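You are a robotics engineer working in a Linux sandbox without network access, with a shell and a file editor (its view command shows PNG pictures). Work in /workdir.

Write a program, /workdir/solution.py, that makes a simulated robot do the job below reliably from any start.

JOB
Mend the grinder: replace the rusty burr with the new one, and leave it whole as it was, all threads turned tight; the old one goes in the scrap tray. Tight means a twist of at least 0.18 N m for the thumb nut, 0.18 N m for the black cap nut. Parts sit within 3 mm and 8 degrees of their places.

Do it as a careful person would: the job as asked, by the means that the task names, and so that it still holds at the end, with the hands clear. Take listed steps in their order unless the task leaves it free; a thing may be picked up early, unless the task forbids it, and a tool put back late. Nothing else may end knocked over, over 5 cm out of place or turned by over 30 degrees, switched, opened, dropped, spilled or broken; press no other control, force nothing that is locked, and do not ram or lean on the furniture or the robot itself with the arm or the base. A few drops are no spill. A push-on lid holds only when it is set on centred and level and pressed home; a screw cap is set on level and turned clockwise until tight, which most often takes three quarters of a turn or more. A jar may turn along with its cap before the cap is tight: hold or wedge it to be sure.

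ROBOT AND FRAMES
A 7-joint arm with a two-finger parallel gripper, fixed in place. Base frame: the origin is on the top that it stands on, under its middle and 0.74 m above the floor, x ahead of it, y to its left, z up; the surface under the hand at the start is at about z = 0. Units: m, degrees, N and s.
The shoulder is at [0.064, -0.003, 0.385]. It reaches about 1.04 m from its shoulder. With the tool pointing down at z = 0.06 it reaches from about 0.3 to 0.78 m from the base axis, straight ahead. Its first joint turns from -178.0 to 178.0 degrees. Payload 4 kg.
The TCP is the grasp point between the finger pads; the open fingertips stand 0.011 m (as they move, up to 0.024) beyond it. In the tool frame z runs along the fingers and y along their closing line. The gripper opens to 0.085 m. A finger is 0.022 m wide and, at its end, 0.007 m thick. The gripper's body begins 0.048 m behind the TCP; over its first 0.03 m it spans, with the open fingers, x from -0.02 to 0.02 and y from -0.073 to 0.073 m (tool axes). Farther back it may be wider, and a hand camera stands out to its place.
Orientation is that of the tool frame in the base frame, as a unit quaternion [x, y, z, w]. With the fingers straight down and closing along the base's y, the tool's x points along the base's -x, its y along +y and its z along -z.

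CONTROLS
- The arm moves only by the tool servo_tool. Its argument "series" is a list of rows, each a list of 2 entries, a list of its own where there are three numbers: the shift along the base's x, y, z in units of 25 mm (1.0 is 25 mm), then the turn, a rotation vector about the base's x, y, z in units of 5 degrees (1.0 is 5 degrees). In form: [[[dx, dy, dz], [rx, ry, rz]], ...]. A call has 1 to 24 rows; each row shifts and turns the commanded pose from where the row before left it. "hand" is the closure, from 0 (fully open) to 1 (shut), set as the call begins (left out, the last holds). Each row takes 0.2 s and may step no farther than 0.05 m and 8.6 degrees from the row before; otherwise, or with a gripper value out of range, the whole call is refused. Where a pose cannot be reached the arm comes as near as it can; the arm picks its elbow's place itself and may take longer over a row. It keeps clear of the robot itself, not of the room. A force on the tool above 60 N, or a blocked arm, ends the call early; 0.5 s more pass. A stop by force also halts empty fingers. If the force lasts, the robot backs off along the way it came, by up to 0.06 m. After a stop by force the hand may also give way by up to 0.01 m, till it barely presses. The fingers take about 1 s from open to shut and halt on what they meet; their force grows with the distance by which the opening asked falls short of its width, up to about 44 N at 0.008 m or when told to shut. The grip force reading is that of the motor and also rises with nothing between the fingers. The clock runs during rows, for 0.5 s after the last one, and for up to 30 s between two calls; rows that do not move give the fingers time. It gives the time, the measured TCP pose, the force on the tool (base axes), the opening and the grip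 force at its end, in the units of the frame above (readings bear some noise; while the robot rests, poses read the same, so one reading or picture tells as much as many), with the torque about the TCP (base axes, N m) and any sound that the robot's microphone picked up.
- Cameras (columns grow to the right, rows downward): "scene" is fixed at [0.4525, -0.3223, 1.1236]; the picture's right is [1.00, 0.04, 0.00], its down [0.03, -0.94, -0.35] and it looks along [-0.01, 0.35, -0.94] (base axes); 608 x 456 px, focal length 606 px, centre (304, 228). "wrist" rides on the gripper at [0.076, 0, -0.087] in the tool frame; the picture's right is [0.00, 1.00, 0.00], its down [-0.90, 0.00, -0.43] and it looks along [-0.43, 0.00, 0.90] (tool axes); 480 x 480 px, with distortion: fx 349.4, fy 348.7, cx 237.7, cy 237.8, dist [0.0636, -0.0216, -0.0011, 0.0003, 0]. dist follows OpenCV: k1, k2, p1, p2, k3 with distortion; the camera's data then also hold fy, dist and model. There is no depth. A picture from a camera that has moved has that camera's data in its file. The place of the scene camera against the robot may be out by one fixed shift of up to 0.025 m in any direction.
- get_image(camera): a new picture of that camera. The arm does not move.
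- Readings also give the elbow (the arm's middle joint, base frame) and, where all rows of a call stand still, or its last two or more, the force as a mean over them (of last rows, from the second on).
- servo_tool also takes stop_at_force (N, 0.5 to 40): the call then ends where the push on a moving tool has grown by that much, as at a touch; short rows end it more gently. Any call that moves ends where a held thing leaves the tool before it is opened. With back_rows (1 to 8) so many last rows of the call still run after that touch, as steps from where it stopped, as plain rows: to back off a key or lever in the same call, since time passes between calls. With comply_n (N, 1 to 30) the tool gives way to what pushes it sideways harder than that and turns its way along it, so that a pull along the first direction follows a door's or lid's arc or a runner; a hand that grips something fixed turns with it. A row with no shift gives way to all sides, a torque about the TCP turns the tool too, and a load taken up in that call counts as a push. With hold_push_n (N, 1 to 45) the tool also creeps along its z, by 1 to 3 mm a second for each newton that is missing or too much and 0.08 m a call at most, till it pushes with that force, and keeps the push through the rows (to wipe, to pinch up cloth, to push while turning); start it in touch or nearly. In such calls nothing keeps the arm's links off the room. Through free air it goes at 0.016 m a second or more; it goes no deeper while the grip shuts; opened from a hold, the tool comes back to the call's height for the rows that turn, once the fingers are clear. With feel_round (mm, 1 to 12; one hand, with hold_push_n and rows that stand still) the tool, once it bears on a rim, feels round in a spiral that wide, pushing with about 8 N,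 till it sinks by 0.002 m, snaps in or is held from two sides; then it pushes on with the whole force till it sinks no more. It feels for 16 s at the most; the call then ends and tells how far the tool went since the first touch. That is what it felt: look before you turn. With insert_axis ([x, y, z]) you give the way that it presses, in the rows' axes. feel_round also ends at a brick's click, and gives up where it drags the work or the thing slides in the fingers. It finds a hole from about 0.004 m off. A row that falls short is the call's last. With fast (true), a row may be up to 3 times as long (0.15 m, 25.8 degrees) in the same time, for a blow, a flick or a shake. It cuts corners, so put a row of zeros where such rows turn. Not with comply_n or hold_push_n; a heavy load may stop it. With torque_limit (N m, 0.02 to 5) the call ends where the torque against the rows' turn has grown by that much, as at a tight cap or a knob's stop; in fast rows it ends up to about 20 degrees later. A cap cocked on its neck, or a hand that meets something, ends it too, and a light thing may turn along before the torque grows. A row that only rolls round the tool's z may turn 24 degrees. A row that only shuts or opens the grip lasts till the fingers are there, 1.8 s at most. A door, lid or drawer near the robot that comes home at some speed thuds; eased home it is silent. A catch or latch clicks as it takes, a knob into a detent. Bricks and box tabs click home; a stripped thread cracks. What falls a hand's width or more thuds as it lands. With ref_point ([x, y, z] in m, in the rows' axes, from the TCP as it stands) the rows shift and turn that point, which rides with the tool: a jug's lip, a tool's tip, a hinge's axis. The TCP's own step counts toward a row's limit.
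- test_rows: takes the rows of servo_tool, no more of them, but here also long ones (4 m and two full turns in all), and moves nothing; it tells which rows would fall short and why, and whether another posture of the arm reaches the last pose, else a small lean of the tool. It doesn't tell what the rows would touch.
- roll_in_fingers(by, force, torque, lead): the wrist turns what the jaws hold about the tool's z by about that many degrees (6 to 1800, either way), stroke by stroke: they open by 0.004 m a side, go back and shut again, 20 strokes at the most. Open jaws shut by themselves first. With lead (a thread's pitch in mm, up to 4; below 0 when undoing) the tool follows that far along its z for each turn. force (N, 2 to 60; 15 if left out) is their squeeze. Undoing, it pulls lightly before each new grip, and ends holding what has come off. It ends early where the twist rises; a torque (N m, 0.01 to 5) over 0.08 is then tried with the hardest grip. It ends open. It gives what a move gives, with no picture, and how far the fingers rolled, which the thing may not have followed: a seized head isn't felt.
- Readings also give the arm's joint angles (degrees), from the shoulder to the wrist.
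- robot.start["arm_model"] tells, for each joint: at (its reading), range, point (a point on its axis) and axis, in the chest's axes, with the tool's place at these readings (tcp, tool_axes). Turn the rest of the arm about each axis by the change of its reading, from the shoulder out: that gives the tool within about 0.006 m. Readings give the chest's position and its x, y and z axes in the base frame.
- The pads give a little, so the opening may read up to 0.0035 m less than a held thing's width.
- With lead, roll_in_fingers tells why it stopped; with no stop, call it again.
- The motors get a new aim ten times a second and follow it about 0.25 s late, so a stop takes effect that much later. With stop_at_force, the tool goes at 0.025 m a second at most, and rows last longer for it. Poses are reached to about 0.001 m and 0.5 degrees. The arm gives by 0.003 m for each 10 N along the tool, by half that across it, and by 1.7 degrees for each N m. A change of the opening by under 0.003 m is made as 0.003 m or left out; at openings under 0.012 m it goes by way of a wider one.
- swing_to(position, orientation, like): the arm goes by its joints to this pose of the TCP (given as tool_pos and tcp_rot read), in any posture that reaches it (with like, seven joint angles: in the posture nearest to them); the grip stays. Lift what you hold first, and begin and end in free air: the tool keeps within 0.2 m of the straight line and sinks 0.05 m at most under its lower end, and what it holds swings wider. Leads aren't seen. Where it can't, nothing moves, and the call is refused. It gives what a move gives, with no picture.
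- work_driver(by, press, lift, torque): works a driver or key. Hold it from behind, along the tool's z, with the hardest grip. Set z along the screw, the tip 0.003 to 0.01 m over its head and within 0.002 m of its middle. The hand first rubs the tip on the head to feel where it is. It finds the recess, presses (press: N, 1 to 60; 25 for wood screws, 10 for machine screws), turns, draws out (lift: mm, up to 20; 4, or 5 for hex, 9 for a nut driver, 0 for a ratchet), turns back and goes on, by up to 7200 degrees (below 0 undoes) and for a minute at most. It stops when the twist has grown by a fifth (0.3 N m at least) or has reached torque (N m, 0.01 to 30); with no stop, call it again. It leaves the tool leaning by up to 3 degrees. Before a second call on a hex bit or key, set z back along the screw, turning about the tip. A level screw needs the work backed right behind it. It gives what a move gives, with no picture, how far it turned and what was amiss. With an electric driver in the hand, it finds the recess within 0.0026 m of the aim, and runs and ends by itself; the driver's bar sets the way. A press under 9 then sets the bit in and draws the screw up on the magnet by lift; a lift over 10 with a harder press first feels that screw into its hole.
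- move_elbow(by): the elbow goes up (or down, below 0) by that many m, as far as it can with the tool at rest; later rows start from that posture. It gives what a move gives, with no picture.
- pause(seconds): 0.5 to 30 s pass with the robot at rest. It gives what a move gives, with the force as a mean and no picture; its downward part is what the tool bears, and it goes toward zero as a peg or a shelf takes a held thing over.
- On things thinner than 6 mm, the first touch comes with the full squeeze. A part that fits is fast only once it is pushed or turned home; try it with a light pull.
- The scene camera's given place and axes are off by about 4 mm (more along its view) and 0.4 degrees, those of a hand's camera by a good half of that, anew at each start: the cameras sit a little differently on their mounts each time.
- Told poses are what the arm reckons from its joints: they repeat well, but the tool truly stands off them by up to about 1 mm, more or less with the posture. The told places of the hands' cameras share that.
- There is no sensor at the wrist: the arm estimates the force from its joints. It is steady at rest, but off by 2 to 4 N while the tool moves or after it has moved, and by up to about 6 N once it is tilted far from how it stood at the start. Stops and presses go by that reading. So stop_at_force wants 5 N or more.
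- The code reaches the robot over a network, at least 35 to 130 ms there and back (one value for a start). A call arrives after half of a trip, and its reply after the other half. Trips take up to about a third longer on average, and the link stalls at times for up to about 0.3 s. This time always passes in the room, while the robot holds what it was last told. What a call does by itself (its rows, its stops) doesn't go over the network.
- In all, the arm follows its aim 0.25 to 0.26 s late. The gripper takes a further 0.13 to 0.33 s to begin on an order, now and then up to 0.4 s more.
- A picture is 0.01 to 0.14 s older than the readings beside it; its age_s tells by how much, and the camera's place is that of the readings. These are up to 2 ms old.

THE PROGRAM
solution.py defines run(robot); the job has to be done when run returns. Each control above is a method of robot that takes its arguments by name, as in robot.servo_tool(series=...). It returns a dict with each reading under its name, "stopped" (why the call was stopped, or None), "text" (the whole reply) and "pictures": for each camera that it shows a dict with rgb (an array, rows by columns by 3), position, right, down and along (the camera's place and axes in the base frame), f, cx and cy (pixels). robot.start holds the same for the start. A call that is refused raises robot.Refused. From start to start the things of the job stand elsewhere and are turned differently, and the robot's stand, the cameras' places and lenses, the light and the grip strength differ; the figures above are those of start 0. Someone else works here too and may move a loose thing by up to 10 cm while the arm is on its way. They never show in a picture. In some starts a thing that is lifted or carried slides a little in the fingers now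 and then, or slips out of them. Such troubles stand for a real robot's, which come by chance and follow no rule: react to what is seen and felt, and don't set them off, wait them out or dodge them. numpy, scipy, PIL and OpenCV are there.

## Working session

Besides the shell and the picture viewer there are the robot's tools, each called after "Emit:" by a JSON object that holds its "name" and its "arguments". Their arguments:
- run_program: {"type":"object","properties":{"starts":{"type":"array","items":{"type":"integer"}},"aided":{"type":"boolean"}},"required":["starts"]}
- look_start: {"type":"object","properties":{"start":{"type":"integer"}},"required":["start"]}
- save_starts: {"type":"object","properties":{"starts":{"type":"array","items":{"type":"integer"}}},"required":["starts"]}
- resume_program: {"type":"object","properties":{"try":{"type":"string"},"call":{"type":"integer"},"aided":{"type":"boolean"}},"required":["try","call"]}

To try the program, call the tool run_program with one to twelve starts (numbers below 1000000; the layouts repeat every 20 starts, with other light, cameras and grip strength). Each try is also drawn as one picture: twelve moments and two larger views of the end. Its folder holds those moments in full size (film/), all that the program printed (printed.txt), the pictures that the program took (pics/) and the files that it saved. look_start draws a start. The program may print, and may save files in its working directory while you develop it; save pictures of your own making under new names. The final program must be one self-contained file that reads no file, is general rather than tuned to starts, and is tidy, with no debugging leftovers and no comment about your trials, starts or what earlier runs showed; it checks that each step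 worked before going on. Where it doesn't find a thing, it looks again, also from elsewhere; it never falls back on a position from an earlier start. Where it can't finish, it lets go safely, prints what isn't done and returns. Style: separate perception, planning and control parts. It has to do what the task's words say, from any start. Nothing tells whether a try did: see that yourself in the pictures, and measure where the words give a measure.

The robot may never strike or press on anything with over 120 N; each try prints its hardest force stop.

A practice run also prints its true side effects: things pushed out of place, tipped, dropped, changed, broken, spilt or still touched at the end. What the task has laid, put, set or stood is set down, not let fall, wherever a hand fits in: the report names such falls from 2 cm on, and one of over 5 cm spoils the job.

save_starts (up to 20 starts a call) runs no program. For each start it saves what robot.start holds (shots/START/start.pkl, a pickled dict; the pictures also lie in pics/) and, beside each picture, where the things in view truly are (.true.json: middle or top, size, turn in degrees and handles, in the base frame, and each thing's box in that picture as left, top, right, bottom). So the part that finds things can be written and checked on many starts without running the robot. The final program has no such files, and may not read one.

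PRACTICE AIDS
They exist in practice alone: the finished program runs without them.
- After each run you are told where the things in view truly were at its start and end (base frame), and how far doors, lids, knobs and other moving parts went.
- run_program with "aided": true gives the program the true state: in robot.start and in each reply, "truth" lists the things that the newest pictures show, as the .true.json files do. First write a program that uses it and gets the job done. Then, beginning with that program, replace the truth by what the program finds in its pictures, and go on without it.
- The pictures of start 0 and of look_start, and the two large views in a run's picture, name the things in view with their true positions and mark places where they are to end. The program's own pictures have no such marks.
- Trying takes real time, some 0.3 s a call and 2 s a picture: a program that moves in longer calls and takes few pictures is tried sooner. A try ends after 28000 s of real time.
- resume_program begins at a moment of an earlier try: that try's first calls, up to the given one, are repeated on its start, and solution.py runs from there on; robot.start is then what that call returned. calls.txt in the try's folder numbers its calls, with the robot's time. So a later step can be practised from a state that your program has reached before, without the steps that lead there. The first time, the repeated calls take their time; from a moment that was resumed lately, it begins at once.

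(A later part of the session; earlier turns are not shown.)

```bash
cd /workdir; sed -n 800,1080p runs/032_start46/log.txt | grep -v "\. pic" | sed 's/  */ /g' | cut -c1-170 | awk 'NR%1==0' | head -200
```

```text
 567 1272.1 RECOVER
 568 1273.3 . servo 1 d[0.0,0.0,0.0] r[0.0,0.0,0.0] {'hand': 0.47} -> p[407.9,240.0,96.4] h94 F[-0.7,-0.4,-0.8] Tz-0.08 g44.8 J-40,51,21,23 
 569 1275.8 . pause 0 d[0.0,0.0,0.0] r[0.0,0.0,0.0] {'seconds': 2} -> p[407.9,240.0,96.4] h94 F[-0.7,-0.4,-0.9] Tz-0.09 g44.8 J-40,51,21,23 
 569 1275.8 FIT crank
 569 1275.8 FIND crank
 570 1278.1 . servo 8 d[0.0,0.0,153.4] r[-15.0,-1.0,0.0] -> p[407.0,240.1,250.0] h94 F[0.8,0.6,0.2] Tz-0.08 g44.8 J-54,35,57,26 
 571 1278.1 ~ candidates grinder crank 0.30 [448.0,-85.0,12.0]; 0.17 [474.0,98.0,97.0]; 0.17 [453.0,-92.0,-0.0]; 0.11 [709.0,136.0,12.0] (2.5s)
 571 1278.1 _INSPECT crank
 572 1285.3 . servo 20 d[90.9,-328.0,-92.9] r[-0.0,0.0,-50.0] -> p[498.3,-88.6,156.2] h44 F[2.3,1.7,-1.4] Tz0.06 g44.8 J-36,35,44,24 
 574 1289.3 . servo 16 d[-0.3,0.2,0.6] r[-0.0,-0.0,-110.0] -> p[498.4,-87.8,156.5] h-66 F[3.5,-0.4,-0.4] Tz-0.28 g44.8 J-6,5,38,-60 
 575 1289.3 ~ identify grinder crank 0.40 at [488.0,-108.0,42.0] yaw -108 tilt 36.7 ERR [-12.0,-16.7,30.5] dyaw -0.1 truetilt 142 (7.8s)
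 575 1289.3 _INSPECT crank
 576 1299.9 . servo 10 d[-32.3,135.4,84.9] r[-0.0,-0.0,18.0] -> p[465.8,47.1,240.9] h-49 F[0.9,-0.2,0.7] Tz-0.1 g44.8 J-12,8,47,-62 
 578 1303.9 . servo 16 d[0.3,0.5,0.6] r[-0.0,0.0,110.0] -> p[466.3,47.3,240.8] h62 F[0.8,-0.2,-1.3] Tz0.0 g44.8 J-41,27,51,30 
 579 1303.9 ~ identify grinder crank 0.03 at [498.0,5.0,180.0] yaw 169 tilt 82.0 ERR [-2.2,96.1,169.2] dyaw -82.9 truetilt 142 (1.8s)
 580 1310.6 . servo 21 d[-58.7,192.6,59.3] r[0.0,-0.0,-147.0] -> p[407.2,239.3,300.3] h-85 F[0.6,-0.6,-1.4] Tz0.0 g44.8 J-7,3,58,-123 
 582 1314.9 . servo 18 d[0.0,0.5,-0.1] r[-0.0,0.0,120.0] -> p[407.7,239.3,300.0] h35 F[2.3,-0.4,0.6] Tz-0.1 g44.8 J-37,18,60,-17 
 584 1319.3 . servo 18 d[-0.2,0.4,0.2] r[-0.0,-0.0,120.0] -> p[407.7,239.2,299.9] h155 F[-0.5,-1.1,-0.5] Tz-0.25 g44.8 J-68,39,69,83 
 586 1319.3 ~ candidates grinder crank 0.16 [436.0,132.0,12.0] (0.2s)
 586 1319.3 ~ candidates grinder crank 0.11 [463.0,51.0,76.0]; 0.05 [437.0,57.0,0.0]; 0.04 [661.0,59.0,12.0] (0.8s)
 586 1319.3 ~ candidates grinder crank 0.35 [447.0,-91.0,12.0]; 0.20 [804.0,76.0,-0.0]; 0.07 [500.0,109.0,-0.0]; 0.07 [726.0,79.0,12.0] (1.2s)
 586 1319.3 ~ candidates grinder crank 0.51 [450.0,-88.0,-0.0]; 0.42 [1082.0,507.0,12.0]; 0.38 [684.0,0.0,0.0]; 0.19 [434.0,-93.0,0.0] (1.6s)
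 586 1319.3 _INSPECT crank
 587 1328.4 . servo 22 d[276.5,-195.7,-124.5] r[0.0,0.0,-96.0] -> p[684.0,43.8,175.3] h59 F[0.6,1.3,0.9] Tz0.2 g44.8 J-35,32,68,38 
 589 1332.4 . servo 16 d[-0.0,-0.1,0.1] r[-0.0,0.0,-110.0] -> p[684.1,43.7,175.8] h-51 F[1.8,-0.8,0.0] Tz0.19 g44.8 J-12,11,64,-61 
 590 1332.4 ~ identify grinder crank 0.09 at [688.0,52.0,24.0] yaw -3 tilt 0.0 ERR [188.2,143.4,13.0] dyaw 104.8 truetilt 142 (2.1s)
 590 1332.4 _INSPECT crank
 591 1336.6 . servo 7 d[73.2,40.7,-0.6] r[-0.0,-0.0,3.0] -> p[756.6,84.8,175.2] h-48 F[0.7,0.3,0.6] Tz0.0 g44.8 J-11,10,82,-58 
 593 1340.6 . servo 16 d[0.9,-0.3,-0.0] r[0.0,-0.0,110.0] -> p[758.2,84.7,175.8] h62 F[-0.7,-0.8,1.9] Tz-0.32 g44.8 J-24,23,82,48 
 594 1340.6 ~ identify grinder crank 0.05 at [773.0,83.0,24.0] yaw 72 tilt 0.0 ERR [273.0,174.2,13.0] dyaw 179.9 truetilt 142 (2.1s)
 595 1347.9 . servo 22 d[-335.5,97.5,124.6] r[-0.0,0.0,-35.0] -> p[422.3,181.9,299.4] h27 F[0.3,-0.1,-1.3] Tz-0.05 g44.8 J-25,10,58,-10 
 596 1347.9 ~ candidates grinder crank 0.06 [447.0,-79.0,12.0]; 0.05 [437.0,54.0,-0.0]; 0.03 [623.0,59.0,12.0]; 0.01 [549.0,34.0,76.0] (1.1s)
 596 1347.9 _INSPECT crank
 597 1351.7 . servo 10 d[28.2,74.0,-125.5] r[-0.0,-0.0,61.0] -> p[450.8,255.3,173.6] h88 F[0.5,2.4,-0.6] Tz0.02 g44.8 J-34,32,47,27 
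 599 1355.7 . servo 16 d[-0.3,0.8,0.4] r[0.0,0.0,-110.0] -> p[451.0,257.2,174.0] h-22 F[0.0,-2.0,0.3] Tz-0.12 g44.8 J-5,4,42,-59 
 600 1355.7 ~ identify grinder crank 0.40 at [450.0,257.0,23.0] yaw 94 tilt 31.7 ERR [-49.9,347.9,11.8] dyaw -157.7 truetilt 142 (6.3s)
 600 1355.7 PICK crank
 602 1366.9 . servo 17 d[-45.7,0.4,-75.0] r[-0.0,-0.0,116.0] {'hand': 0.53} -> p[405.2,257.3,99.0] h94 F[1.7,-1.1,0.0] Tz-0.01 g40.0 J-30,42,34,20 
 603 1366.9 ~ track grinder crank 0.29 at [443.0,266.0,23.0] yaw 95 tilt 31.7 ERR [-57.2,356.7,11.8] dyaw -157.2 truetilt 142 (0.0s)
 605 1368.3 . servo 2 d[-6.9,8.7,-10.0] r[-0.0,-0.0,1.0] -> p[398.4,265.5,89.2] h94 F[-0.5,-1.5,1.8] Tz-0.03 g40.0 J-29,43,33,18 
 606 1369.6 . servo 3 d[0.0,0.0,-40.0] r[0.0,0.0,0.0] {'stop_at_force': 8} -> p[399.0,265.5,81.7] h94 F[0.8,-0.7,-0.7] Tz-0.08 g40.0 J-28,44,31,18 STOP stopped in row 1: 
 607 1370.4 . servo 1 d[0.0,0.0,0.0] r[0.0,0.0,0.0] {'hand': 0.53} -> p[398.9,265.7,81.8] h94 F[0.9,-1.7,-1.6] Tz-0.08 g40.0 J-28,44,32,17 
 608 1371.4 . servo 2 d[0.0,0.0,7.2] r[0.0,0.0,0.0] {'stop_at_force': 15} -> p[398.2,265.8,89.3] h94 F[-0.5,0.2,-1.7] Tz-0.13 g40.0 J-29,43,33,18 
 608 1371.4 PRINT Trouble while trying to fit the crank: the fingers met something before they were round it.
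 608 1371.4 RECOVER
 609 1372.6 . servo 1 d[0.0,0.0,0.0] r[0.0,0.0,0.0] {'hand': 0.47} -> p[398.2,265.9,89.3] h94 F[-0.5,0.2,-1.7] Tz-0.14 g44.8 J-29,43,33,18 
 610 1375.2 . pause 0 d[0.0,0.0,0.0] r[0.0,0.0,0.0] {'seconds': 2} -> p[398.2,265.9,89.3] h94 F[-0.5,0.2,-1.7] Tz-0.11 g44.8 J-29,43,33,18 
 610 1375.2 FIT crank
 610 1375.2 FIND crank
 611 1377.3 . servo 8 d[0.0,0.0,161.4] r[0.0,0.0,0.0] -> p[398.6,266.1,250.2] h94 F[1.1,-0.1,-0.4] Tz-0.1 g44.8 J-43,28,55,31 
 612 1377.3 ~ candidates grinder crank 0.22 [517.0,-126.0,12.0]; 0.16 [454.0,-94.0,-0.0]; 0.10 [697.0,46.0,12.0]; 0.08 [485.0,70.0,88.0] (2.5s)
 612 1377.3 _INSPECT crank
 613 1384.8 . servo 21 d[87.3,-353.4,-93.3] r[0.0,-0.0,-51.0] -> p[485.6,-87.6,157.1] h44 F[1.1,-0.4,0.0] Tz0.16 g44.8 J-25,26,38,32 
 615 1388.9 . servo 16 d[0.2,0.1,-0.4] r[0.0,0.0,-110.0] -> p[486.1,-87.7,157.1] h-67 F[1.2,-0.3,-2.3] Tz-0.1 g44.8 J5,-6,36,-50 
 616 1388.9 ~ identify grinder crank 0.35 at [501.0,-81.0,11.0] yaw -108 tilt 101.3 ERR [1.1,10.3,-0.4] dyaw -0.0 truetilt 142 (7.5s)
 616 1388.9 PICK crank
 618 1399.6 . servo 8 d[55.2,-6.9,-67.5] r[-0.0,-0.0,46.0] {'hand': 0.25} -> p[540.8,-94.5,89.3] h-21 F[0.2,-0.5,-0.6] Tz-0.15 g64.0 J-6,8,34,-17 
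 619 1399.6 ~ track grinder crank 0.26 at [503.0,-88.0,11.0] yaw -108 tilt 101.3 ERR [3.1,2.7,-0.4] dyaw -0.2 truetilt 142 (0.0s)
 621 1401.0 . servo 2 d[2.1,-7.8,-9.6] r[-0.0,-0.0,-0.0] -> p[543.5,-101.7,79.7] h-21 F[1.2,-1.3,-0.2] Tz-0.14 g64.0 J-6,8,33,-16 
 622 1403.4 . servo 3 d[0.0,0.0,-40.0] r[0.0,0.0,0.0] {'stop_at_force': 8} -> p[543.1,-102.4,39.9] h-21 F[1.7,-3.3,-1.5] Tz-0.01 g64.0 J-5,9,28,-16 
 623 1403.4 ~ track grinder crank 0.11 at [502.0,-85.0,11.0] yaw -108 tilt 101.3 ERR [2.0,5.8,-0.4] dyaw 0.2 truetilt 142 (0.0s)
 624 1404.4 . servo 1 d[0.0,0.0,0.0] r[0.0,0.0,0.0] {'hand': 0.25} -> p[543.2,-102.4,40.0] h-21 F[1.7,-3.4,-1.5] Tz-0.02 g64.0 J-5,9,28,-16 
 625 1406.8 . servo 4 d[0.3,0.0,40.2] r[-0.0,0.0,-0.0] {'stop_at_force': 15} -> p[544.0,-102.5,80.1] h-21 F[1.8,-1.3,0.1] Tz-0.1 g64.0 J-7,10,34,-17 
 625 1406.8 PRINT Trouble while trying to fit the crank: it is not where it was expected.
 625 1406.8 RECOVER
 626 1407.6 . servo 1 d[0.0,0.0,0.0] r[0.0,0.0,0.0] {'hand': 0.25} -> p[543.8,-102.4,79.7] h-21 F[1.7,-1.4,0.0] Tz-0.12 g64.0 J-7,10,34,-17 
 627 1410.2 . pause 0 d[0.0,0.0,0.0] r[0.0,0.0,0.0] {'seconds': 2} -> p[543.8,-102.4,79.8] h-21 F[1.8,-1.3,0.0] Tz-0.11 g64.0 J-7,10,34,-17 
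 627 1410.2 FIT crank
 627 1410.2 FIND crank
 628 1412.4 . servo 8 d[0.0,0.0,170.3] r[0.0,0.0,0.0] -> p[543.5,-102.3,250.5] h-21 F[2.9,-2.2,0.3] Tz0.16 g64.0 J-9,6,57,-14 
 629 1412.4 ~ candidates grinder crank 0.32 [451.0,-90.0,12.0]; 0.09 [663.0,4.0,12.0]; 0.06 [407.0,242.0,12.0]; 0.02 [124.0,-41.0,12.0] (0.6s)
 629 1412.4 _INSPECT crank
 630 1415.3 . servo 8 d[-43.6,18.3,-93.7] r[-0.0,-0.0,-45.0] -> p[499.9,-84.0,156.6] h-66 F[0.7,0.3,-1.0] Tz-0.12 g64.0 J3,-3,38,-52 
 632 1419.3 . servo 16 d[0.2,0.3,0.2] r[0.0,-0.0,110.0] -> p[499.8,-84.1,157.2] h44 F[2.0,0.6,0.7] Tz0.07 g64.0 J-28,28,41,30 
 633 1419.3 ~ identify grinder crank 0.44 at [486.0,-107.0,41.0] yaw -108 tilt 36.5 ERR [-13.8,-15.8,29.5] dyaw -0.1 truetilt 142 (8.8s)
 634 1433.6 . servo 24 d[43.4,-18.3,143.1] r[0.0,0.0,-176.0] -> p[543.7,-102.7,300.2] h-132 F[2.4,-1.2,-0.6] Tz-0.02 g64.0 J17,-10,64,-111 
 635 1434.4 . servo 1 d[0.0,0.0,0.0] r[0.0,0.0,0.0] -> p[543.5,-102.8,299.7] h-132 F[2.4,-1.2,-0.6] Tz-0.04 g64.0 J17,-10,64,-111 
 637 1438.8 . servo 18 d[-0.1,0.7,0.3] r[-0.0,-0.0,120.0] -> p[543.2,-102.6,299.6] h-12 F[2.1,-0.1,-1.0] Tz-0.03 g64.0 J-12,7,64,-6 
 639 1443.2 . servo 18 d[0.1,0.1,0.6] r[0.0,0.0,120.0] -> p[544.0,-102.6,298.9] h108 F[2.3,-3.4,0.4] Tz-0.18 g64.0 J-43,26,68,99 
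 641 1443.2 ~ candidates grinder crank 0.46 [450.0,-85.0,-0.0]; 0.35 [455.0,97.0,165.0]; 0.15 [708.0,91.0,12.0]; 0.09 [617.0,-1.0,0.0] (1.9s)
 641 1443.2 ~ candidates grinder crank 0.34 [282.0,249.0,-0.0]; 0.32 [450.0,-89.0,12.0]; 0.14 [442.0,-2.0,12.0]; 0.13 [433.0,-94.0,0.0] (1.2s)
 641 1443.2 ~ candidates grinder crank 0.31 [451.0,-93.0,12.0]; 0.25 [832.0,-582.0,12.0]; 0.08 [666.0,8.0,76.0]; 0.07 [922.0,-265.0,12.0] (1.5s)
 641 1443.2 ~ candidates grinder crank 0.38 [684.0,1.0,0.0]; 0.04 [719.0,91.0,12.0] (0.4s)
 641 1443.2 _INSPECT crank
 642 1451.8 . servo 13 d[140.2,146.5,-123.7] r[-0.0,0.0,-49.0] -> p[683.7,44.4,175.9] h59 F[1.7,-0.4,-0.5] Tz0.09 g64.0 J-24,22,66,42 
 644 1455.7 . servo 16 d[0.4,-0.5,-0.5] r[-0.0,0.0,-110.0] -> p[684.2,44.6,176.0] h-51 F[1.9,-0.5,0.6] Tz-0.11 g64.0 J1,-1,63,-54 
 645 1455.7 ~ identify grinder crank 0.08 at [673.0,61.0,24.0] yaw 0 tilt 0.0 ERR [172.5,151.8,13.0] dyaw 108.3 truetilt 142 (1.4s)
 645 1455.7 _INSPECT crank
 646 1460.5 . servo 13 d[-185.6,56.9,163.9] r[-0.0,0.0,9.0] -> p[498.2,101.2,340.3] h-42 F[0.2,-1.2,-0.8] Tz-0.13 g64.0 J-2,1,67,-56 
 648 1464.5 . servo 16 d[0.6,0.2,0.2] r[0.0,0.0,110.0] -> p[498.0,100.9,339.7] h68 F[0.9,2.0,-3.7] Tz-0.1 g64.0 J-27,12,68,44 
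 649 1464.5 ~ identify grinder crank 0.00 at [520.0,93.0,189.0] yaw -85 tilt 0.0 ERR [19.6,183.9,178.0] dyaw 22.9 truetilt 142 (3.0s)
 650 1472.0 . servo 19 d[104.7,-278.3,-39.6] r[-0.0,-0.0,-86.0] -> p[602.7,-177.3,300.8] h-18 F[2.5,0.8,-2.3] Tz-0.2 g64.0 J-2,1,72,-0 
 651 1472.0 ~ candidates grinder crank 0.32 [446.0,-83.0,-0.0]; 0.21 [430.0,-73.0,-0.0]; 0.18 [707.0,6.0,0.0]; 0.09 [695.0,7.0,-0.0] (1.0s)
 651 1472.0 _INSPECT crank
 652 1476.0 . servo 11 d[-133.0,85.5,-125.5] r[-0.0,-0.0,60.0] -> p[469.5,-91.5,175.5] h42 F[1.8,-0.7,-0.6] Tz-0.07 g64.0 J-18,17,38,40 
 654 1480.0 . servo 16 d[0.3,0.1,-0.4] r[0.0,-0.0,-110.0] -> p[469.6,-91.5,175.8] h-68 F[2.1,-1.8,-1.6] Tz-0.2 g64.0 J14,-12,38,-43 
 655 1480.0 ~ identify grinder crank 0.47 at [487.0,-107.0,42.0] yaw -108 tilt 35.7 ERR [-12.9,-16.3,30.9] dyaw -0.1 truetilt 142 (7.9s)
 655 1480.0 _INSPECT crank
 656 1492.3 . servo 18 d[279.7,84.2,-0.7] r[0.0,-0.0,12.0] -> p[749.6,-7.5,176.2] h-55 F[0.1,0.6,-0.4] Tz-0.01 g64.0 J12,-11,77,-50 
 658 1496.2 . servo 16 d[-0.2,0.0,-0.9] r[-0.0,-0.0,110.0] -> p[749.6,-8.1,174.7] h55 F[1.7,-1.1,0.3] Tz-0.13 g64.0 J-6,6,76,53 
 659 1496.2 ~ identify grinder crank 0.02 at [746.0,-6.0,24.0] yaw 72 tilt 0.0 ERR [246.5,85.1,13.0] dyaw 180.0 truetilt 142 (1.6s)
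 660 1500.6 . servo 10 d[-147.2,10.2,125.6] r[-0.0,0.0,-54.0] -> p[601.7,2.9,300.1] h0 F[-0.2,-1.0,-1.6] Tz-0.17 g64.0 J4,-3,69,2 
 661 1500.6 ~ candidates grinder crank 0.39 [447.0,-89.0,12.0]; 0.22 [406.0,-148.0,12.0]; 0.17 [462.0,280.0,0.0]; 0.09 [667.0,9.0,0.0] (1.3s)
 661 1500.6 _INSPECT crank
 662 1505.3 . servo 13 d[-155.0,-123.3,-143.1] r[0.0,0.0,-72.0] -> p[447.1,-120.9,157.2] h-72 F[1.0,-0.5,0.0] Tz0.05 g64.0 J20,-20,34,-35 
 664 1509.3 . servo 16 d[-0.2,0.1,-0.2] r[-0.0,0.0,110.0] -> p[447.9,-119.9,157.2] h38 F[0.4,-0.5,0.5] Tz0.1 g64.0 J-10,12,33,44 
 665 1509.3 ~ identify grinder crank 0.45 at [487.0,-107.0,40.0] yaw -108 tilt 34.9 ERR [-13.3,-16.2,28.8] dyaw -0.1 truetilt 142 (7.4s)
 665 1509.3 _INSPECT crank
 666 1522.2 . servo 24 d[-30.2,404.0,17.9] r[0.0,0.0,56.0] -> p[416.9,283.6,175.6] h94 F[2.6,1.3,0.9] Tz-0.03 g64.0 J-24,22,44,36 
 667 1523.0 . servo 1 d[0.0,0.0,0.0] r[0.0,0.0,0.0] -> p[417.0,283.3,175.6] h93 F[2.4,1.2,0.9] Tz-0.03 g64.0 J-24,22,44,36 
 669 1527.0 . servo 16 d[0.7,0.6,-0.4] r[-0.0,-0.0,-110.0] -> p[417.1,283.6,175.4] h-16 F[0.9,-0.4,-2.4] Tz-0.06 g64.0 J7,-6,41,-49 
 670 1527.0 ~ identify grinder crank 0.29 at [431.0,279.0,29.0] yaw 95 tilt 19.5 ERR [-69.5,369.8,17.7] dyaw -156.7 truetilt 142 (6.7s)
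 671 1539.3 . servo 24 d[31.2,-414.9,110.3] r[-0.0,0.0,-8.0] -> p[448.4,-131.6,286.5] h-25 F[-0.1,0.0,0.0] Tz-0.05 g64.0 J13,-6,55,-1 
 672 1540.7 . servo 4 d[-25.7,-46.6,14.4] r[-0.0,0.0,-1.0] -> p[422.3,-177.5,300.6] h-26 F[2.5,0.0,-1.0] Tz0.02 g64.0 J14,-6,57,6 
 673 1540.7 ~ candidates grinder crank 0.44 [451.0,-85.0,-0.0]; 0.28 [350.0,245.0,12.0]; 0.25 [176.0,-202.0,12.0]; 0.12 [236.0,311.0,12.0] (0.9s)
 673 1540.7 _INSPECT crank
 674 1547.2 . servo 24 d[-101.0,382.3,-138.1] r[0.0,0.0,12.0] -> p[321.6,204.5,162.0] h-14 F[0.6,0.4,-0.8] Tz-0.09 g64.0 J4,-4,25,-48 
 675 1548.1 . servo 2 d[-12.6,10.5,-6.0] r[0.0,0.0,1.0] -> p[308.8,215.2,156.1] h-14 F[1.4,-1.0,0.4] Tz-0.06 g64.0 J4,-5,24,-50 
 677 1552.1 . servo 16 d[0.1,0.5,0.6] r[0.0,-0.0,110.0] -> p[308.9,215.7,156.4] h96 F[1.9,-2.6,0.1] Tz0.13 g64.0 J-25,30,27,25 
 678 1552.1 ~ identify grinder crank 0.30 at [318.0,237.0,12.0] yaw 97 tilt 83.5 ERR [-182.5,328.3,1.2] dyaw -154.6 truetilt 142 (6.7s)
 678 1552.1 _INSPECT crank
 679 1564.3 . servo 24 d[-2.8,-400.5,121.8] r[0.0,0.0,-78.0] -> p[305.8,-185.5,278.4] h18 F[0.3,0.6,-0.8] Tz0.07 g64.0 J-11,2,48,53 
 680 1566.7 . servo 9 d[-114.1,-84.9,42.4] r[0.0,-0.0,-27.0] -> p[191.7,-270.6,320.5] h-9 F[0.4,0.1,0.9] Tz0.0 g64.0 J3,-1,56,57 
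 682 1567.8 . servo 2 d[0.0,0.0,2.6] r[0.0,0.0,0.0] -> p[192.0,-270.2,322.9] h-9 F[-1.1,0.8,0.3] Tz0.07 g64.0 J3,-1,57,57 
 683 1571.6 . servo 16 d[0.3,0.5,-30.3] r[0.0,0.0,-110.0] -> p[192.1,-270.3,292.4] h-119 F[-0.4,-1.9,-0.4] Tz0.25 g64.0 J15,-3,51,-52 
 684 1571.6 ~ identify grinder crank 0.06 at [122.0,-197.0,15.0] yaw 75 tilt 82.0 ERR [-377.6,-105.6,4.2] dyaw -176.6 truetilt 142 (0.8s)
 685 1577.8 . servo 23 d[230.5,272.6,7.8] r[-0.0,-0.0,120.0] -> p[422.3,2.2,300.8] h0 F[2.8,-0.6,0.2] Tz-0.17 g64.0 J-24,8,55,-8 
 686 1577.8 ~ candidates grinder crank 0.41 [451.0,-90.0,12.0] (0.4s)
 687 1583.0 . servo 20 d[291.4,-163.5,-0.3] r[-0.0,0.0,-14.0] -> p[713.5,-161.3,300.0] h-13 F[2.7,0.9,-0.8] Tz0.05 g64.0 J-15,12,92,-3 
 688 1583.0 ~ candidates grinder crank 0.11 [502.0,-112.0,-0.0]; 0.11 [735.0,6.0,-0.0]; 0.08 [608.0,113.0,12.0]; 0.07 [436.0,-21.0,-0.0] (1.2s)
 689 1587.1 . servo 11 d[19.8,163.6,-0.3] r[-0.0,-0.0,14.0] -> p[733.6,3.2,300.5] h0 F[2.3,0.0,-1.1] Tz-0.13 g64.0 J-15,13,91,-4 
 690 1587.1 ~ candidates grinder crank 0.31 [467.0,263.0,12.0]; 0.25 [475.0,-115.0,0.0]; 0.23 [450.0,-82.0,12.0]; 0.21 [566.0,-92.0,12.0] (2.4s)
 690 1587.1 _INSPECT crank
 691 1594.8 . servo 23 d[-225.6,287.5,-143.7] r[0.0,0.0,-22.0] -> p[507.5,290.4,158.1] h-22 F[2.7,-0.1,-1.6] Tz-0.02 g64.0 J-12,12,49,-64 
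 693 1598.8 . servo 16 d[0.3,0.1,-1.5] r[0.0,0.0,110.0] -> p[508.3,290.5,156.3] h88 F[1.5,-0.8,-2.1] Tz-0.16 g64.0 J-39,38,56,27 
 694 1598.8 ~ identify grinder crank 0.31 at [495.0,298.0,25.0] yaw -83 tilt 103.9 ERR [-5.0,389.1,14.4] dyaw 24.7 truetilt 142 (6.9s)
 694 1598.8 _INSPECT crank
 695 1611.3 . servo 24 d[9.1,-394.3,19.1] r[0.0,-0.0,-45.0] -> p[516.4,-104.2,175.9] h43 F[2.5,-0.2,-0.6] Tz0.04 g64.0 J-32,29,47,31 
 697 1615.2 . servo 16 d[0.8,0.8,-0.7] r[-0.0,0.0,-110.0] -> p[517.9,-102.4,175.0] h-68 F[0.1,0.3,-1.8] Tz0.06 g64.0 J-2,1,43,-56 
 698 1615.2 ~ identify grinder crank 0.46 at [487.0,-106.0,41.0] yaw -108 tilt 35.6 ERR [-13.4,-15.4,30.4] dyaw -0.1 truetilt 142 (9.3s)
 699 1629.1 . servo 19 d[84.6,284.5,125.1] r[0.0,-0.0,86.0] -> p[603.0,182.0,300.4] h19 F[0.8,-0.6,-0.8] Tz-0.19 g64.0 J-24,16,74,-11 
 700 1629.1 ~ candidates grinder crank 0.33 [719.0,91.0,12.0]; 0.21 [467.0,-119.0,-0.0]; 0.18 [684.0,-12.0,-0.0]; 0.07 [599.0,120.0,0.0] (2.3s)
 700 1629.1 _INSPECT crank
 701 1634.7 . servo 12 d[153.9,-77.5,-143.4] r[-0.0,0.0,-65.0] -> p[757.3,104.6,157.6] h-46 F[3.1,0.7,-0.8] Tz-0.03 g64.0 J-8,8,79,-57 
 703 1638.7 . servo 16 d[-0.0,-0.3,-0.9] r[-0.0,0.0,110.0] -> p[757.2,103.8,155.6] h64 F[1.2,-1.7,-0.2] Tz-0.13 g64.0 J-22,21,79,49 
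 704 1638.7 ~ identify grinder crank 0.03 at [778.0,104.0,15.0] yaw -102 tilt 82.0 ERR [277.8,195.1,4.2] dyaw 6.3 truetilt 142 (1.5s)
 705 1645.2 . servo 21 d[-334.4,78.6,144.6] r[0.0,0.0,-37.0] -> p[422.2,183.2,300.0] h27 F[1.5,-0.8,0.0] Tz-0.01 g64.0 J-21,9,58,-8 
 706 1645.2 ~ candidates grinder crank 0.11 [448.0,-81.0,12.0]; 0.04 [616.0,58.0,12.0] (0.4s)
 707 1651.2 . servo 24 d[-109.5,-366.8,0.3] r[-0.0,-0.0,-63.0] -> p[312.9,-183.9,300.7] h-36 F[1.9,0.3,-1.3] Tz0.11 g64.0 J6,-1,52,2 
 708 1652.6 . servo 4 d[-37.5,-25.6,0.0] r[-0.0,0.0,-8.0] -> p[275.6,-208.6,300.2] h-44 F[2.1,0.4,0.3] Tz-0.14 g64.0 J10,-1,52,2 
 709 1652.6 ~ candidates grinder crank 0.28 [322.0,235.0,12.0]; 0.25 [469.0,-3.0,12.0]; 0.12 [14.0,-115.0,12.0]; 0.09 [72.0,-219.0,0.0] (1.1s)
 709 1652.6 _INSPECT crank
 710 1659.4 . servo 24 d[23.5,401.0,-119.7] r[0.0,-0.0,133.0] -> p[298.7,192.3,180.3] h89 F[1.6,-0.9,2.0] Tz0.03 g64.0 J-28,26,29,24 
 711 1660.6 . servo 3 d[-25.6,28.9,-10.4] r[0.0,0.0,12.0] -> p[273.4,221.1,170.5] h101 F[1.9,-1.0,-1.8] Tz-0.19 g64.0 J-29,30,28,24 
 713 1664.5 . servo 16 d[0.0,-0.2,-13.7] r[0.0,0.0,-109.0] -> p[273.9,221.1,156.3] h-9 F[0.0,-0.3,-2.0] Tz0.08 g64.0 J2,-3,21,-51 
 714 1664.5 ~ identify grinder crank 0.31 at [256.0,229.0,14.0] yaw 98 tilt 80.2 ERR [-244.4,320.1,2.9] dyaw -154.5 truetilt 142 (8.2s)
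 714 1664.5 _INSPECT crank
 715 1677.8 . servo 21 d[172.5,-270.2,0.3] r[-0.0,0.0,-53.0] -> p[445.3,-48.9,156.4] h-62 F[1.4,-1.3,-0.6] Tz-0.08 g64.0 J13,-14,31,-41 
 717 1681.7 . servo 16 d[0.8,0.1,0.1] r[-0.0,-0.0,110.0] -> p[447.1,-48.9,156.4] h48 F[1.0,-0.5,0.4] Tz0.03 g64.0 J-18,20,32,36 
 718 1681.7 ~ identify grinder crank 0.05 at [470.0,-54.0,15.0] yaw -179 tilt 82.0 ERR [-30.4,37.1,4.2] dyaw -71.2 truetilt 142 (0.9s)
 719 1685.0 . servo 8 d[-87.3,53.1,143.9] r[0.0,0.0,-47.0] -> p[359.9,4.4,300.2] h1 F[1.3,-0.4,0.7] Tz-0.14 g64.0 J-14,2,52,-2 
 720 1685.0 ~ candidates grinder crank 0.27 [433.0,-82.0,12.0] (0.3s)
 721 1690.7 . servo 23 d[352.6,160.1,-0.3] r[-0.0,-0.0,13.0] -> p[712.8,164.5,299.9] h14 F[0.8,0.7,-0.7] Tz-0.19 g64.0 J-13,12,92,-3 
 722 1690.7 ~ candidates grinder crank 0.26 [670.0,5.0,0.0]; 0.23 [724.0,95.0,-0.0]; 0.10 [455.0,121.0,12.0]; 0.09 [597.0,120.0,0.0] (2.3s)
 722 1690.7 _INSPECT crank
 723 1695.4 . servo 8 d[44.6,-79.7,-124.2] r[0.0,0.0,48.0] -> p[757.1,84.5,176.4] h62 F[2.7,0.0,-2.1] Tz-0.16 g64.0 J-19,18,81,50 
 725 1699.3 . servo 16 d[0.3,0.2,-1.4] r[0.0,0.0,-110.0] -> p[757.3,84.5,175.0] h-48 F[0.0,0.0,-0.5] Tz-0.09 g64.0 J-3,2,80,-56 
 726 1699.3 ~ identify grinder crank 0.04 at [765.0,69.0,15.0] yaw 83 tilt 82.0 ERR [265.0,159.8,4.2] dyaw -168.9 truetilt 142 (2.3s)
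 727 1707.2 . servo 24 d[-367.5,147.3,92.8] r[-0.0,-0.0,69.0] -> p[389.5,232.5,267.0] h21 F[1.5,-1.5,0.2] Tz-0.08 g64.0 J-26,14,52,-28 
 728 1709.6 . servo 9 d[-118.0,-20.7,32.3] r[-0.0,-0.0,24.0] -> p[271.0,211.6,298.8] h45 F[2.6,-1.2,-1.3] Tz0.02 g64.0 J-36,7,52,-8 
 729 1709.6 ~ candidates grinder crank 0.15 [97.0,216.0,-0.0] (0.3s)
 729 1709.6 _INSPECT crank
 730 1713.7 . servo 15 d[-221.1,87.7,-123.4] r[0.0,0.0,-8.0] -> p[50.4,298.5,175.4] h37 F[1.0,0.2,-0.7] Tz-0.21 g64.0 J-27,26,28,-81 
 732 1717.7 . servo 16 d[-0.5,0.6,0.1] r[0.0,0.0,110.0] -> p[50.5,299.1,175.3] h147 F[0.3,-0.9,-0.6] Tz0.1 g64.0 J-57,53,40,-1 
 733 1717.7 ~ identify grinder crank 0.05 at [14.0,187.0,24.0] yaw 90 tilt 0.0 ERR [-485.7,277.9,13.0] dyaw -162.5 truetilt 142 (0.5s)
 734 1723.7 . servo 24 d[291.6,129.5,75.6] r[-0.0,0.0,-68.0] -> p[342.1,428.4,251.1] h78 F[-0.3,-1.2,0.8] Tz-0.1 g63.6 J-45,33,65,-4 
 735 1727.5 . servo 16 d[260.7,-66.2,49.3] r[0.0,0.0,-45.0] -> p[602.5,362.1,299.9] h34 F[1.1,-0.9,-0.5] Tz0.13 g64.0 J-33,26,88,-10 
 736 1727.5 ~ candidates grinder crank 0.17 [431.0,127.0,12.0]; 0.11 [112.0,81.0,12.0]; 0.10 [314.0,503.0,12.0] (0.9s)
 736 1727.5 _INSPECT crank
 737 1733.4 . servo 21 d[-191.4,-281.9,-143.0] r[-1.0,-0.0,-76.0] -> p[411.1,80.8,158.2] h-42 F[0.4,0.2,1.3] Tz-0.05 g64.0 J-14,16,29,-71 
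 739 1737.3 . servo 16 d[0.0,-0.8,-1.6] r[-0.0,-0.0,110.0] -> p[411.0,79.3,156.9] h68 F[-1.0,1.6,-1.1] Tz-0.17 g64.0 J-44,47,38,10 
 740 1737.3 ~ identify grinder crank 0.01 at [413.0,94.0,15.0] yaw 180 tilt 82.0 ERR [-87.0,184.7,4.2] dyaw -72.2 truetilt 142 (1.1s)
 741 1743.2 . servo 20 d[250.5,222.2,143.2] r[0.0,0.0,-42.0] -> p[661.2,302.0,300.5] h27 F[1.1,-2.0,-0.8] Tz-0.25 g64.0 J-34,30,94,-8 
 742 1743.2 ~ candidates grinder crank 0.19 [692.0,95.0,0.0]; 0.15 [540.0,-102.0,0.0]; 0.15 [662.0,5.0,-0.0]; 0.09 [625.0,63.0,85.0] (3.3s)
 742 1743.2 _INSPECT crank
 743 1750.0 . servo 14 d[73.9,-214.8,-125.4] r[0.0,-0.0,36.0] -> p[735.1,86.8,175.6] h62 F[0.3,-0.1,-0.7] Tz-0.07 g64.0 J-39,36,79,41 
 745 1754.1 . servo 16 d[0.0,0.1,-0.4] r[-0.0,0.0,-110.0] -> p[735.5,86.4,176.1] h-48 F[1.9,0.5,0.3] Tz0.0 g64.0 J-21,20,76,-62 
 746 1754.1 ~ identify grinder crank 0.06 at [734.0,92.0,24.0] yaw -100 tilt 0.0 ERR [234.4,183.1,13.0] dyaw 8.0 truetilt 142 (1.9s)
 746 1754.1 _INSPECT crank
 747 1759.8 . servo 15 d[-177.7,-149.0,-1.0] r[-0.0,-0.0,-14.0] -> p[557.7,-62.6,175.2] h-62 F[3.0,-1.7,1.8] Tz-0.01 g64.0 J-21,19,48,-70 
 749 1763.8 . servo 16 d[0.1,-0.0,0.3] r[0.0,-0.0,110.0] -> p[557.4,-62.3,174.8] h48 F[1.7,-0.4,0.7] Tz0.0 g64.0 J-48,44,57,20 
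 750 1763.8 ~ identify grinder crank 0.17 at [502.0,-81.0,15.0] yaw 95 tilt 82.0 ERR [2.4,10.2,4.2] dyaw -156.7 truetilt 142 (7.6s)
 751 1777.1 . servo 24 d[-193.2,361.8,67.2] r[-0.0,0.0,22.0] -> p[364.0,299.8,241.5] h70 F[1.2,0.3,-1.2] Tz0.06 g64.0 J-56,39,59,-10 
 752 1782.0 . servo 21 d[-301.3,63.0,58.4] r[-0.0,0.0,19.0] -> p[62.8,362.1,299.8] h89 F[0.6,0.7,0.3] Tz-0.13 g64.0 J-67,31,62,-32 
 753 1782.0 ~ candidates grinder crank (0.0s)
 753 1782.0 PRINT Stopped: the crank was not found. Not done: fit the crank; fit the cap nut; check the grinder and draw the hand clear.
 754 1783.0 . servo 1 d[0.0,0.0,0.0] r[0.0,0.0,0.0] {'hand': 0.25} -> p[62.9,362.2,299.7] h89 F[0.5,0.7,0.3] Tz-0.14 g64.0 J-67,31,62,-32 
 755 1785.0 . servo 3 d[0.0,0.0,30.4] r[0.0,0.0,0.0] {'stop_at_force': 20} -> p[62.7,362.5,329.7] h89 F[0.6,0.3,-1.5] Tz0.01 g64.0 J-70,28,66,-30 
 755 1785.0 END cpu 281
```

```bash
cd /workdir; cat dev/t28.py; ls runs/032_start46/pics | head -3; python dev/t28.py 032_start46:508:510:530:532:562:564
```

```text
exec(open('/workdir/dev/rp.py').read())
ims=[]
for a in sys.argv[1:]:
    run,*ids=a.split(':'); rec,shop=surveyed(run)
    for i in map(int,ids):
        p=pic(rec,i); v=view_at(shop,rec,i)
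        ims+= [label(cv2.resize(p['rgb'][:,:,::-1],(360,360)),f'{run} {i}'),cv2.resize(painted(p['rgb'],v),(360,360))]
sheet(ims,4,'/workdir/v/b.png')
000_scene.json
000_scene.png
000_wrist.json
```

View /workdir/v/b.png

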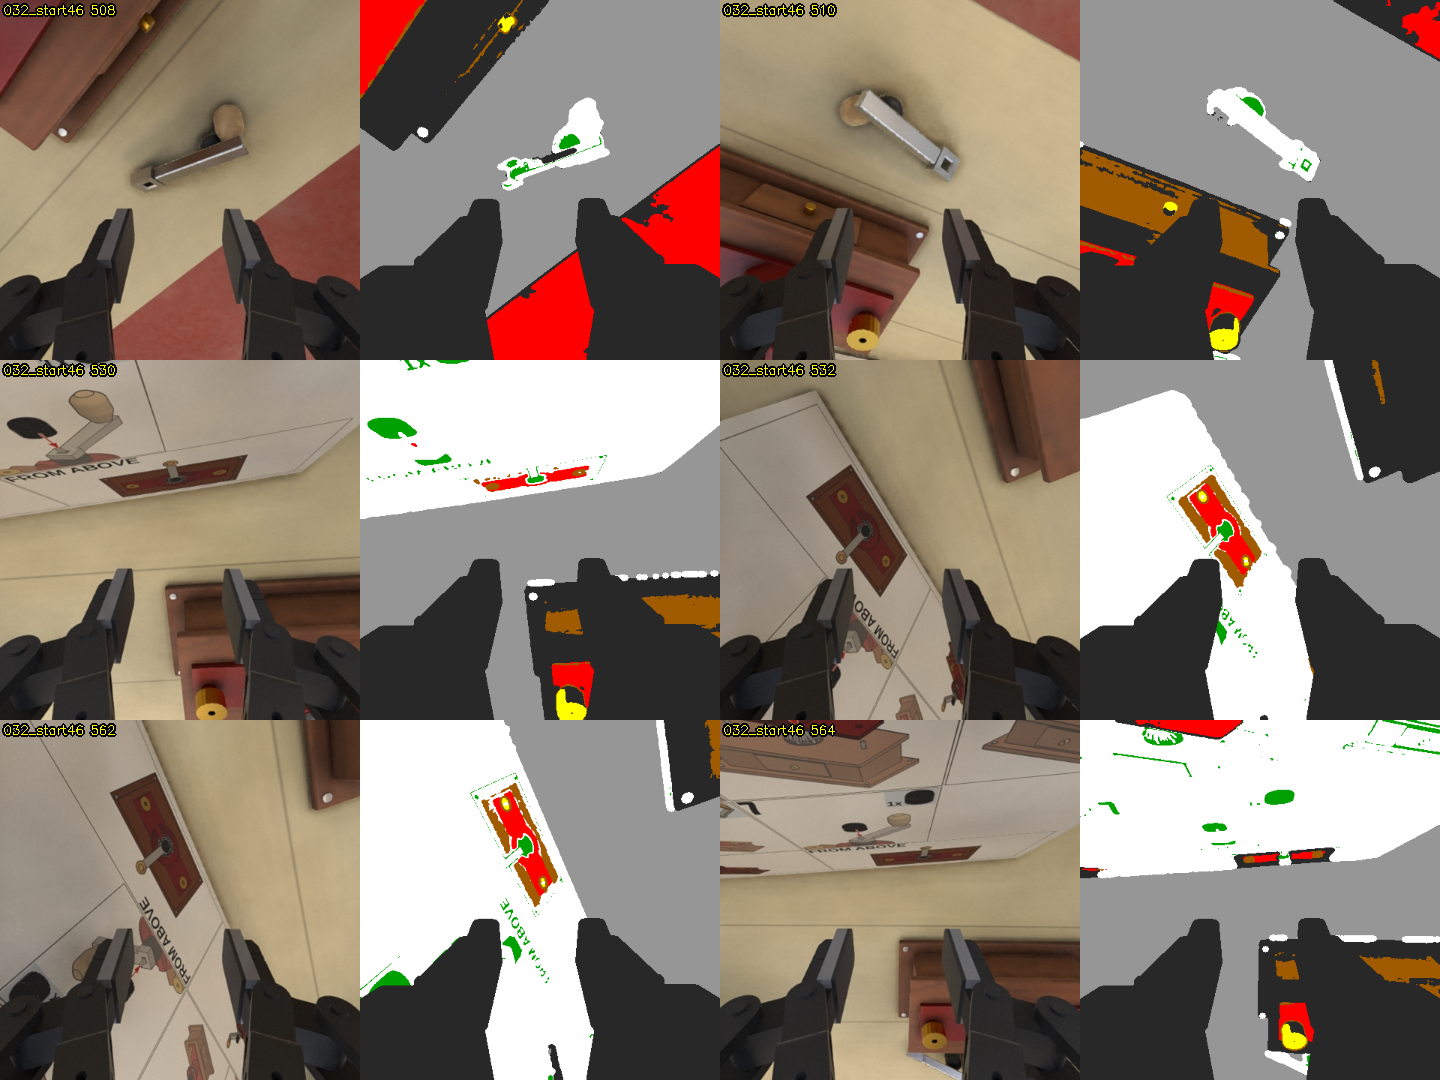

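```bash
cd /workdir; cat dev/rp.py; cat dev/resume.py; cat dev/t23.py
```

```text
exec(open('/workdir/dev/lib.py').read())
def calls(run):
    rec=pickle.load(open(f'/workdir/runs/{run}/calls.pkl','rb'))
    return rec
def pic(rec,i):
    r=rec[i][2]; p=dict(next(iter(r['pictures'].values()))) if i else dict(r['pictures']['wrist']); p['rgb']=cv2.imdecode(p['rgb'],1); return p
def gap_at(rec,i):
    while not isinstance(rec[i][2],dict) or 'finger_gap' not in rec[i][2]: i-=1
    return rec[i][2]['finger_gap']
class Done(BaseException): pass
class Replay:
    """Feeds recorded replies to the program; stops before call number `until`+1."""
    class Refused(Exception): pass
    def __init__(s,rec,until): s.rec,s.i,s.until=rec,0,until; s.start=s.un(rec[0][2])
    @staticmethod
    def un(r):
        r=dict(r); r['pictures']={k:dict(p,rgb=cv2.imdecode(p['rgb'],1)) for k,p in r['pictures'].items()}; return r
    def __getattr__(s,name):
        def call(**k):
            if s.i>=s.until: raise Done
            s.i+=1
            while s.i<len(s.rec) and (s.rec[s.i][0]!=name or s.rec[s.i][1].get('camera')!=k.get('camera')) and s.rec[s.i][0] in('get_image','test_rows'): s.i+=1
            if s.i>=len(s.rec): raise Done
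            n,_,r=s.rec[s.i]; globals().get('_STATE',{})['n']=s.i
            if n!=name: print('DIVERGED at',s.i,n,name); raise Done
            if isinstance(r,str): raise s.Refused(r)
            return s.un(r)
        return call
def replay(rec,until):
    job=Repair(Replay(rec,until))
    try: job.run()
    except Done: pass
    return job
def view_at(shop,rec,i):
    v=View(pic(rec,i),shop.wrist_tint,gap_at(rec,i)); v.move_camera(v.pose@shop.wrist_error); return v
def surveyed(run):
    rec=calls(run); job=Repair(Replay(rec,10**6)); job.shop.survey(); return rec,job.shop


# ---- resume harness: the survey is replayed from a recording, the parts' poses come from its truth ----
class _Replay:
    class Refused(Exception): pass
    def __init__(s, rec): s.rec, s.i = rec, 0; s.start = s.un(rec[0][2])
    @staticmethod
    def un(r):
        r = dict(r); r['pictures'] = {k: dict(p, rgb=cv2.imdecode(p['rgb'], 1)) for k, p in r['pictures'].items()}; return r
    def __getattr__(s, name):
        def call(**k):
            s.i += 1
            while s.rec[s.i][0] != name or s.rec[s.i][1].get('camera') != k.get('camera'): s.i += 1
            if isinstance(s.rec[s.i][2], str): raise s.Refused(s.rec[s.i][2])
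            return s.un(s.rec[s.i][2])
        return call
def _real_run(robot):
    run, call, step, lost, count = min(_CASES, key=lambda c: np.linalg.norm(np.subtract(_pickle.load(open(f'/workdir/runs/{c[0]}/calls.pkl', 'rb'))[c[1]][2]['tool_pos'], robot.start['tool_pos'])))
    rec = _pickle.load(open(f'/workdir/runs/{run}/calls.pkl', 'rb'))
    job = Repair(_Replay(rec)); shop = job.shop
    global _LOG
    keep, _LOG = _LOG, None
    shop.survey(); _LOG = keep
    import re
    names = {'thumb nut': None, 'black cap nut': 0, 'grinder crank': 1, 'black collar': 2, 'grinder hopper': 5, 'rusty burr': 6}
    things = {t.name: t for t in shop.parts + [shop.new_burr]}; current = None
    for l in open(f'/workdir/runs/{run}/log.txt'):
        if not l.split() or not l.split()[0].isdigit() or int(l.split()[0]) > call: continue
        m = re.search(r'(?:TAKE_OFF|FIT|SCRAP) (.*)$', l)
        if m: current = things[m[1]]
        m = re.search(r'~ (?:track|follow) ([a-z ]+) [\d.]+ at (\S+) yaw (\S+) tilt', l)
        if m and current and _NAMES[current.kind] == m[1]:
            pose = turn(z=float(m[3]) + (90 if current.kind is HOPPER and run < '015' else 0))
            shop.note(current, shift(*np.array(eval(m[2])) / 1e3 - apply(pose, current.kind.shape.centre)) @ pose); current.tight = 'FIT' in step.upper()
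    if lost: things[lost].pose = None
    shop.robot = shop.arm.robot = robot; shop.arm.reading = robot.start; shop.arm.aim = shop.arm.measured()
    k = [n for n, _ in job.steps].index(step); job.steps = job.steps[k:k + count]
    shop.recover()
    job.run()
exec(open('/workdir/dev/rp.py').read())
import re
# every recorded identify of a part that was really there, with the present code
NAMES={'thumb nut':THUMB_NUT,'black cap nut':CAP_NUT,'new burr':NEW_BURR,'rusty burr':RUSTY_BURR,'black collar':COLLAR,'grinder crank':CRANK,'grinder hopper':HOPPER}
for run in [r.split('/')[-1] for a in sys.argv[2:] for r in sorted(glob.glob(f'/workdir/runs/{a}*'))]:
    try: rec,shop=surveyed(run)
    except BaseException as e: print(run,'no survey'); continue
    for l in open(f'/workdir/runs/{run}/log.txt'):
        m=re.match(r' *(\d+) .*~ identify ([a-z ]+) ([\d.]+) at (\S+) yaw (\S+) tilt (\S+) ERR (\S+) .*truetilt (\d+)',l)
        if not m or m[2] not in NAMES or int(m[8])<int(sys.argv[1]) or np.hypot(*eval(m[7])[:2])>40: continue
        i=int(m[1]); ids=[j for j in range(i-6,i+1) if rec[j][0]=='get_image'][-2:]
        K=NAMES[m[2]]; f=Finder(K,shop.grinder,[(GRINDER,shop.grinder),(TRAY.shape,shop.tray.pose)])
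        at=np.array(eval(m[4]))/1e3; true=at-np.array(eval(m[7]))/1e3
        r=f.identify([view_at(shop,rec,j) for j in ids],resting(K.shape,shift(*at[:2]),0))
        print(run[1:].replace('_start','/'),i,m[2],'true',m[8],'was',m[3],m[6],'now',round(r.score,2),round(tilt_of(r.pose)),(apply(r.pose,K.shape.centre)-true)*1e3)
```

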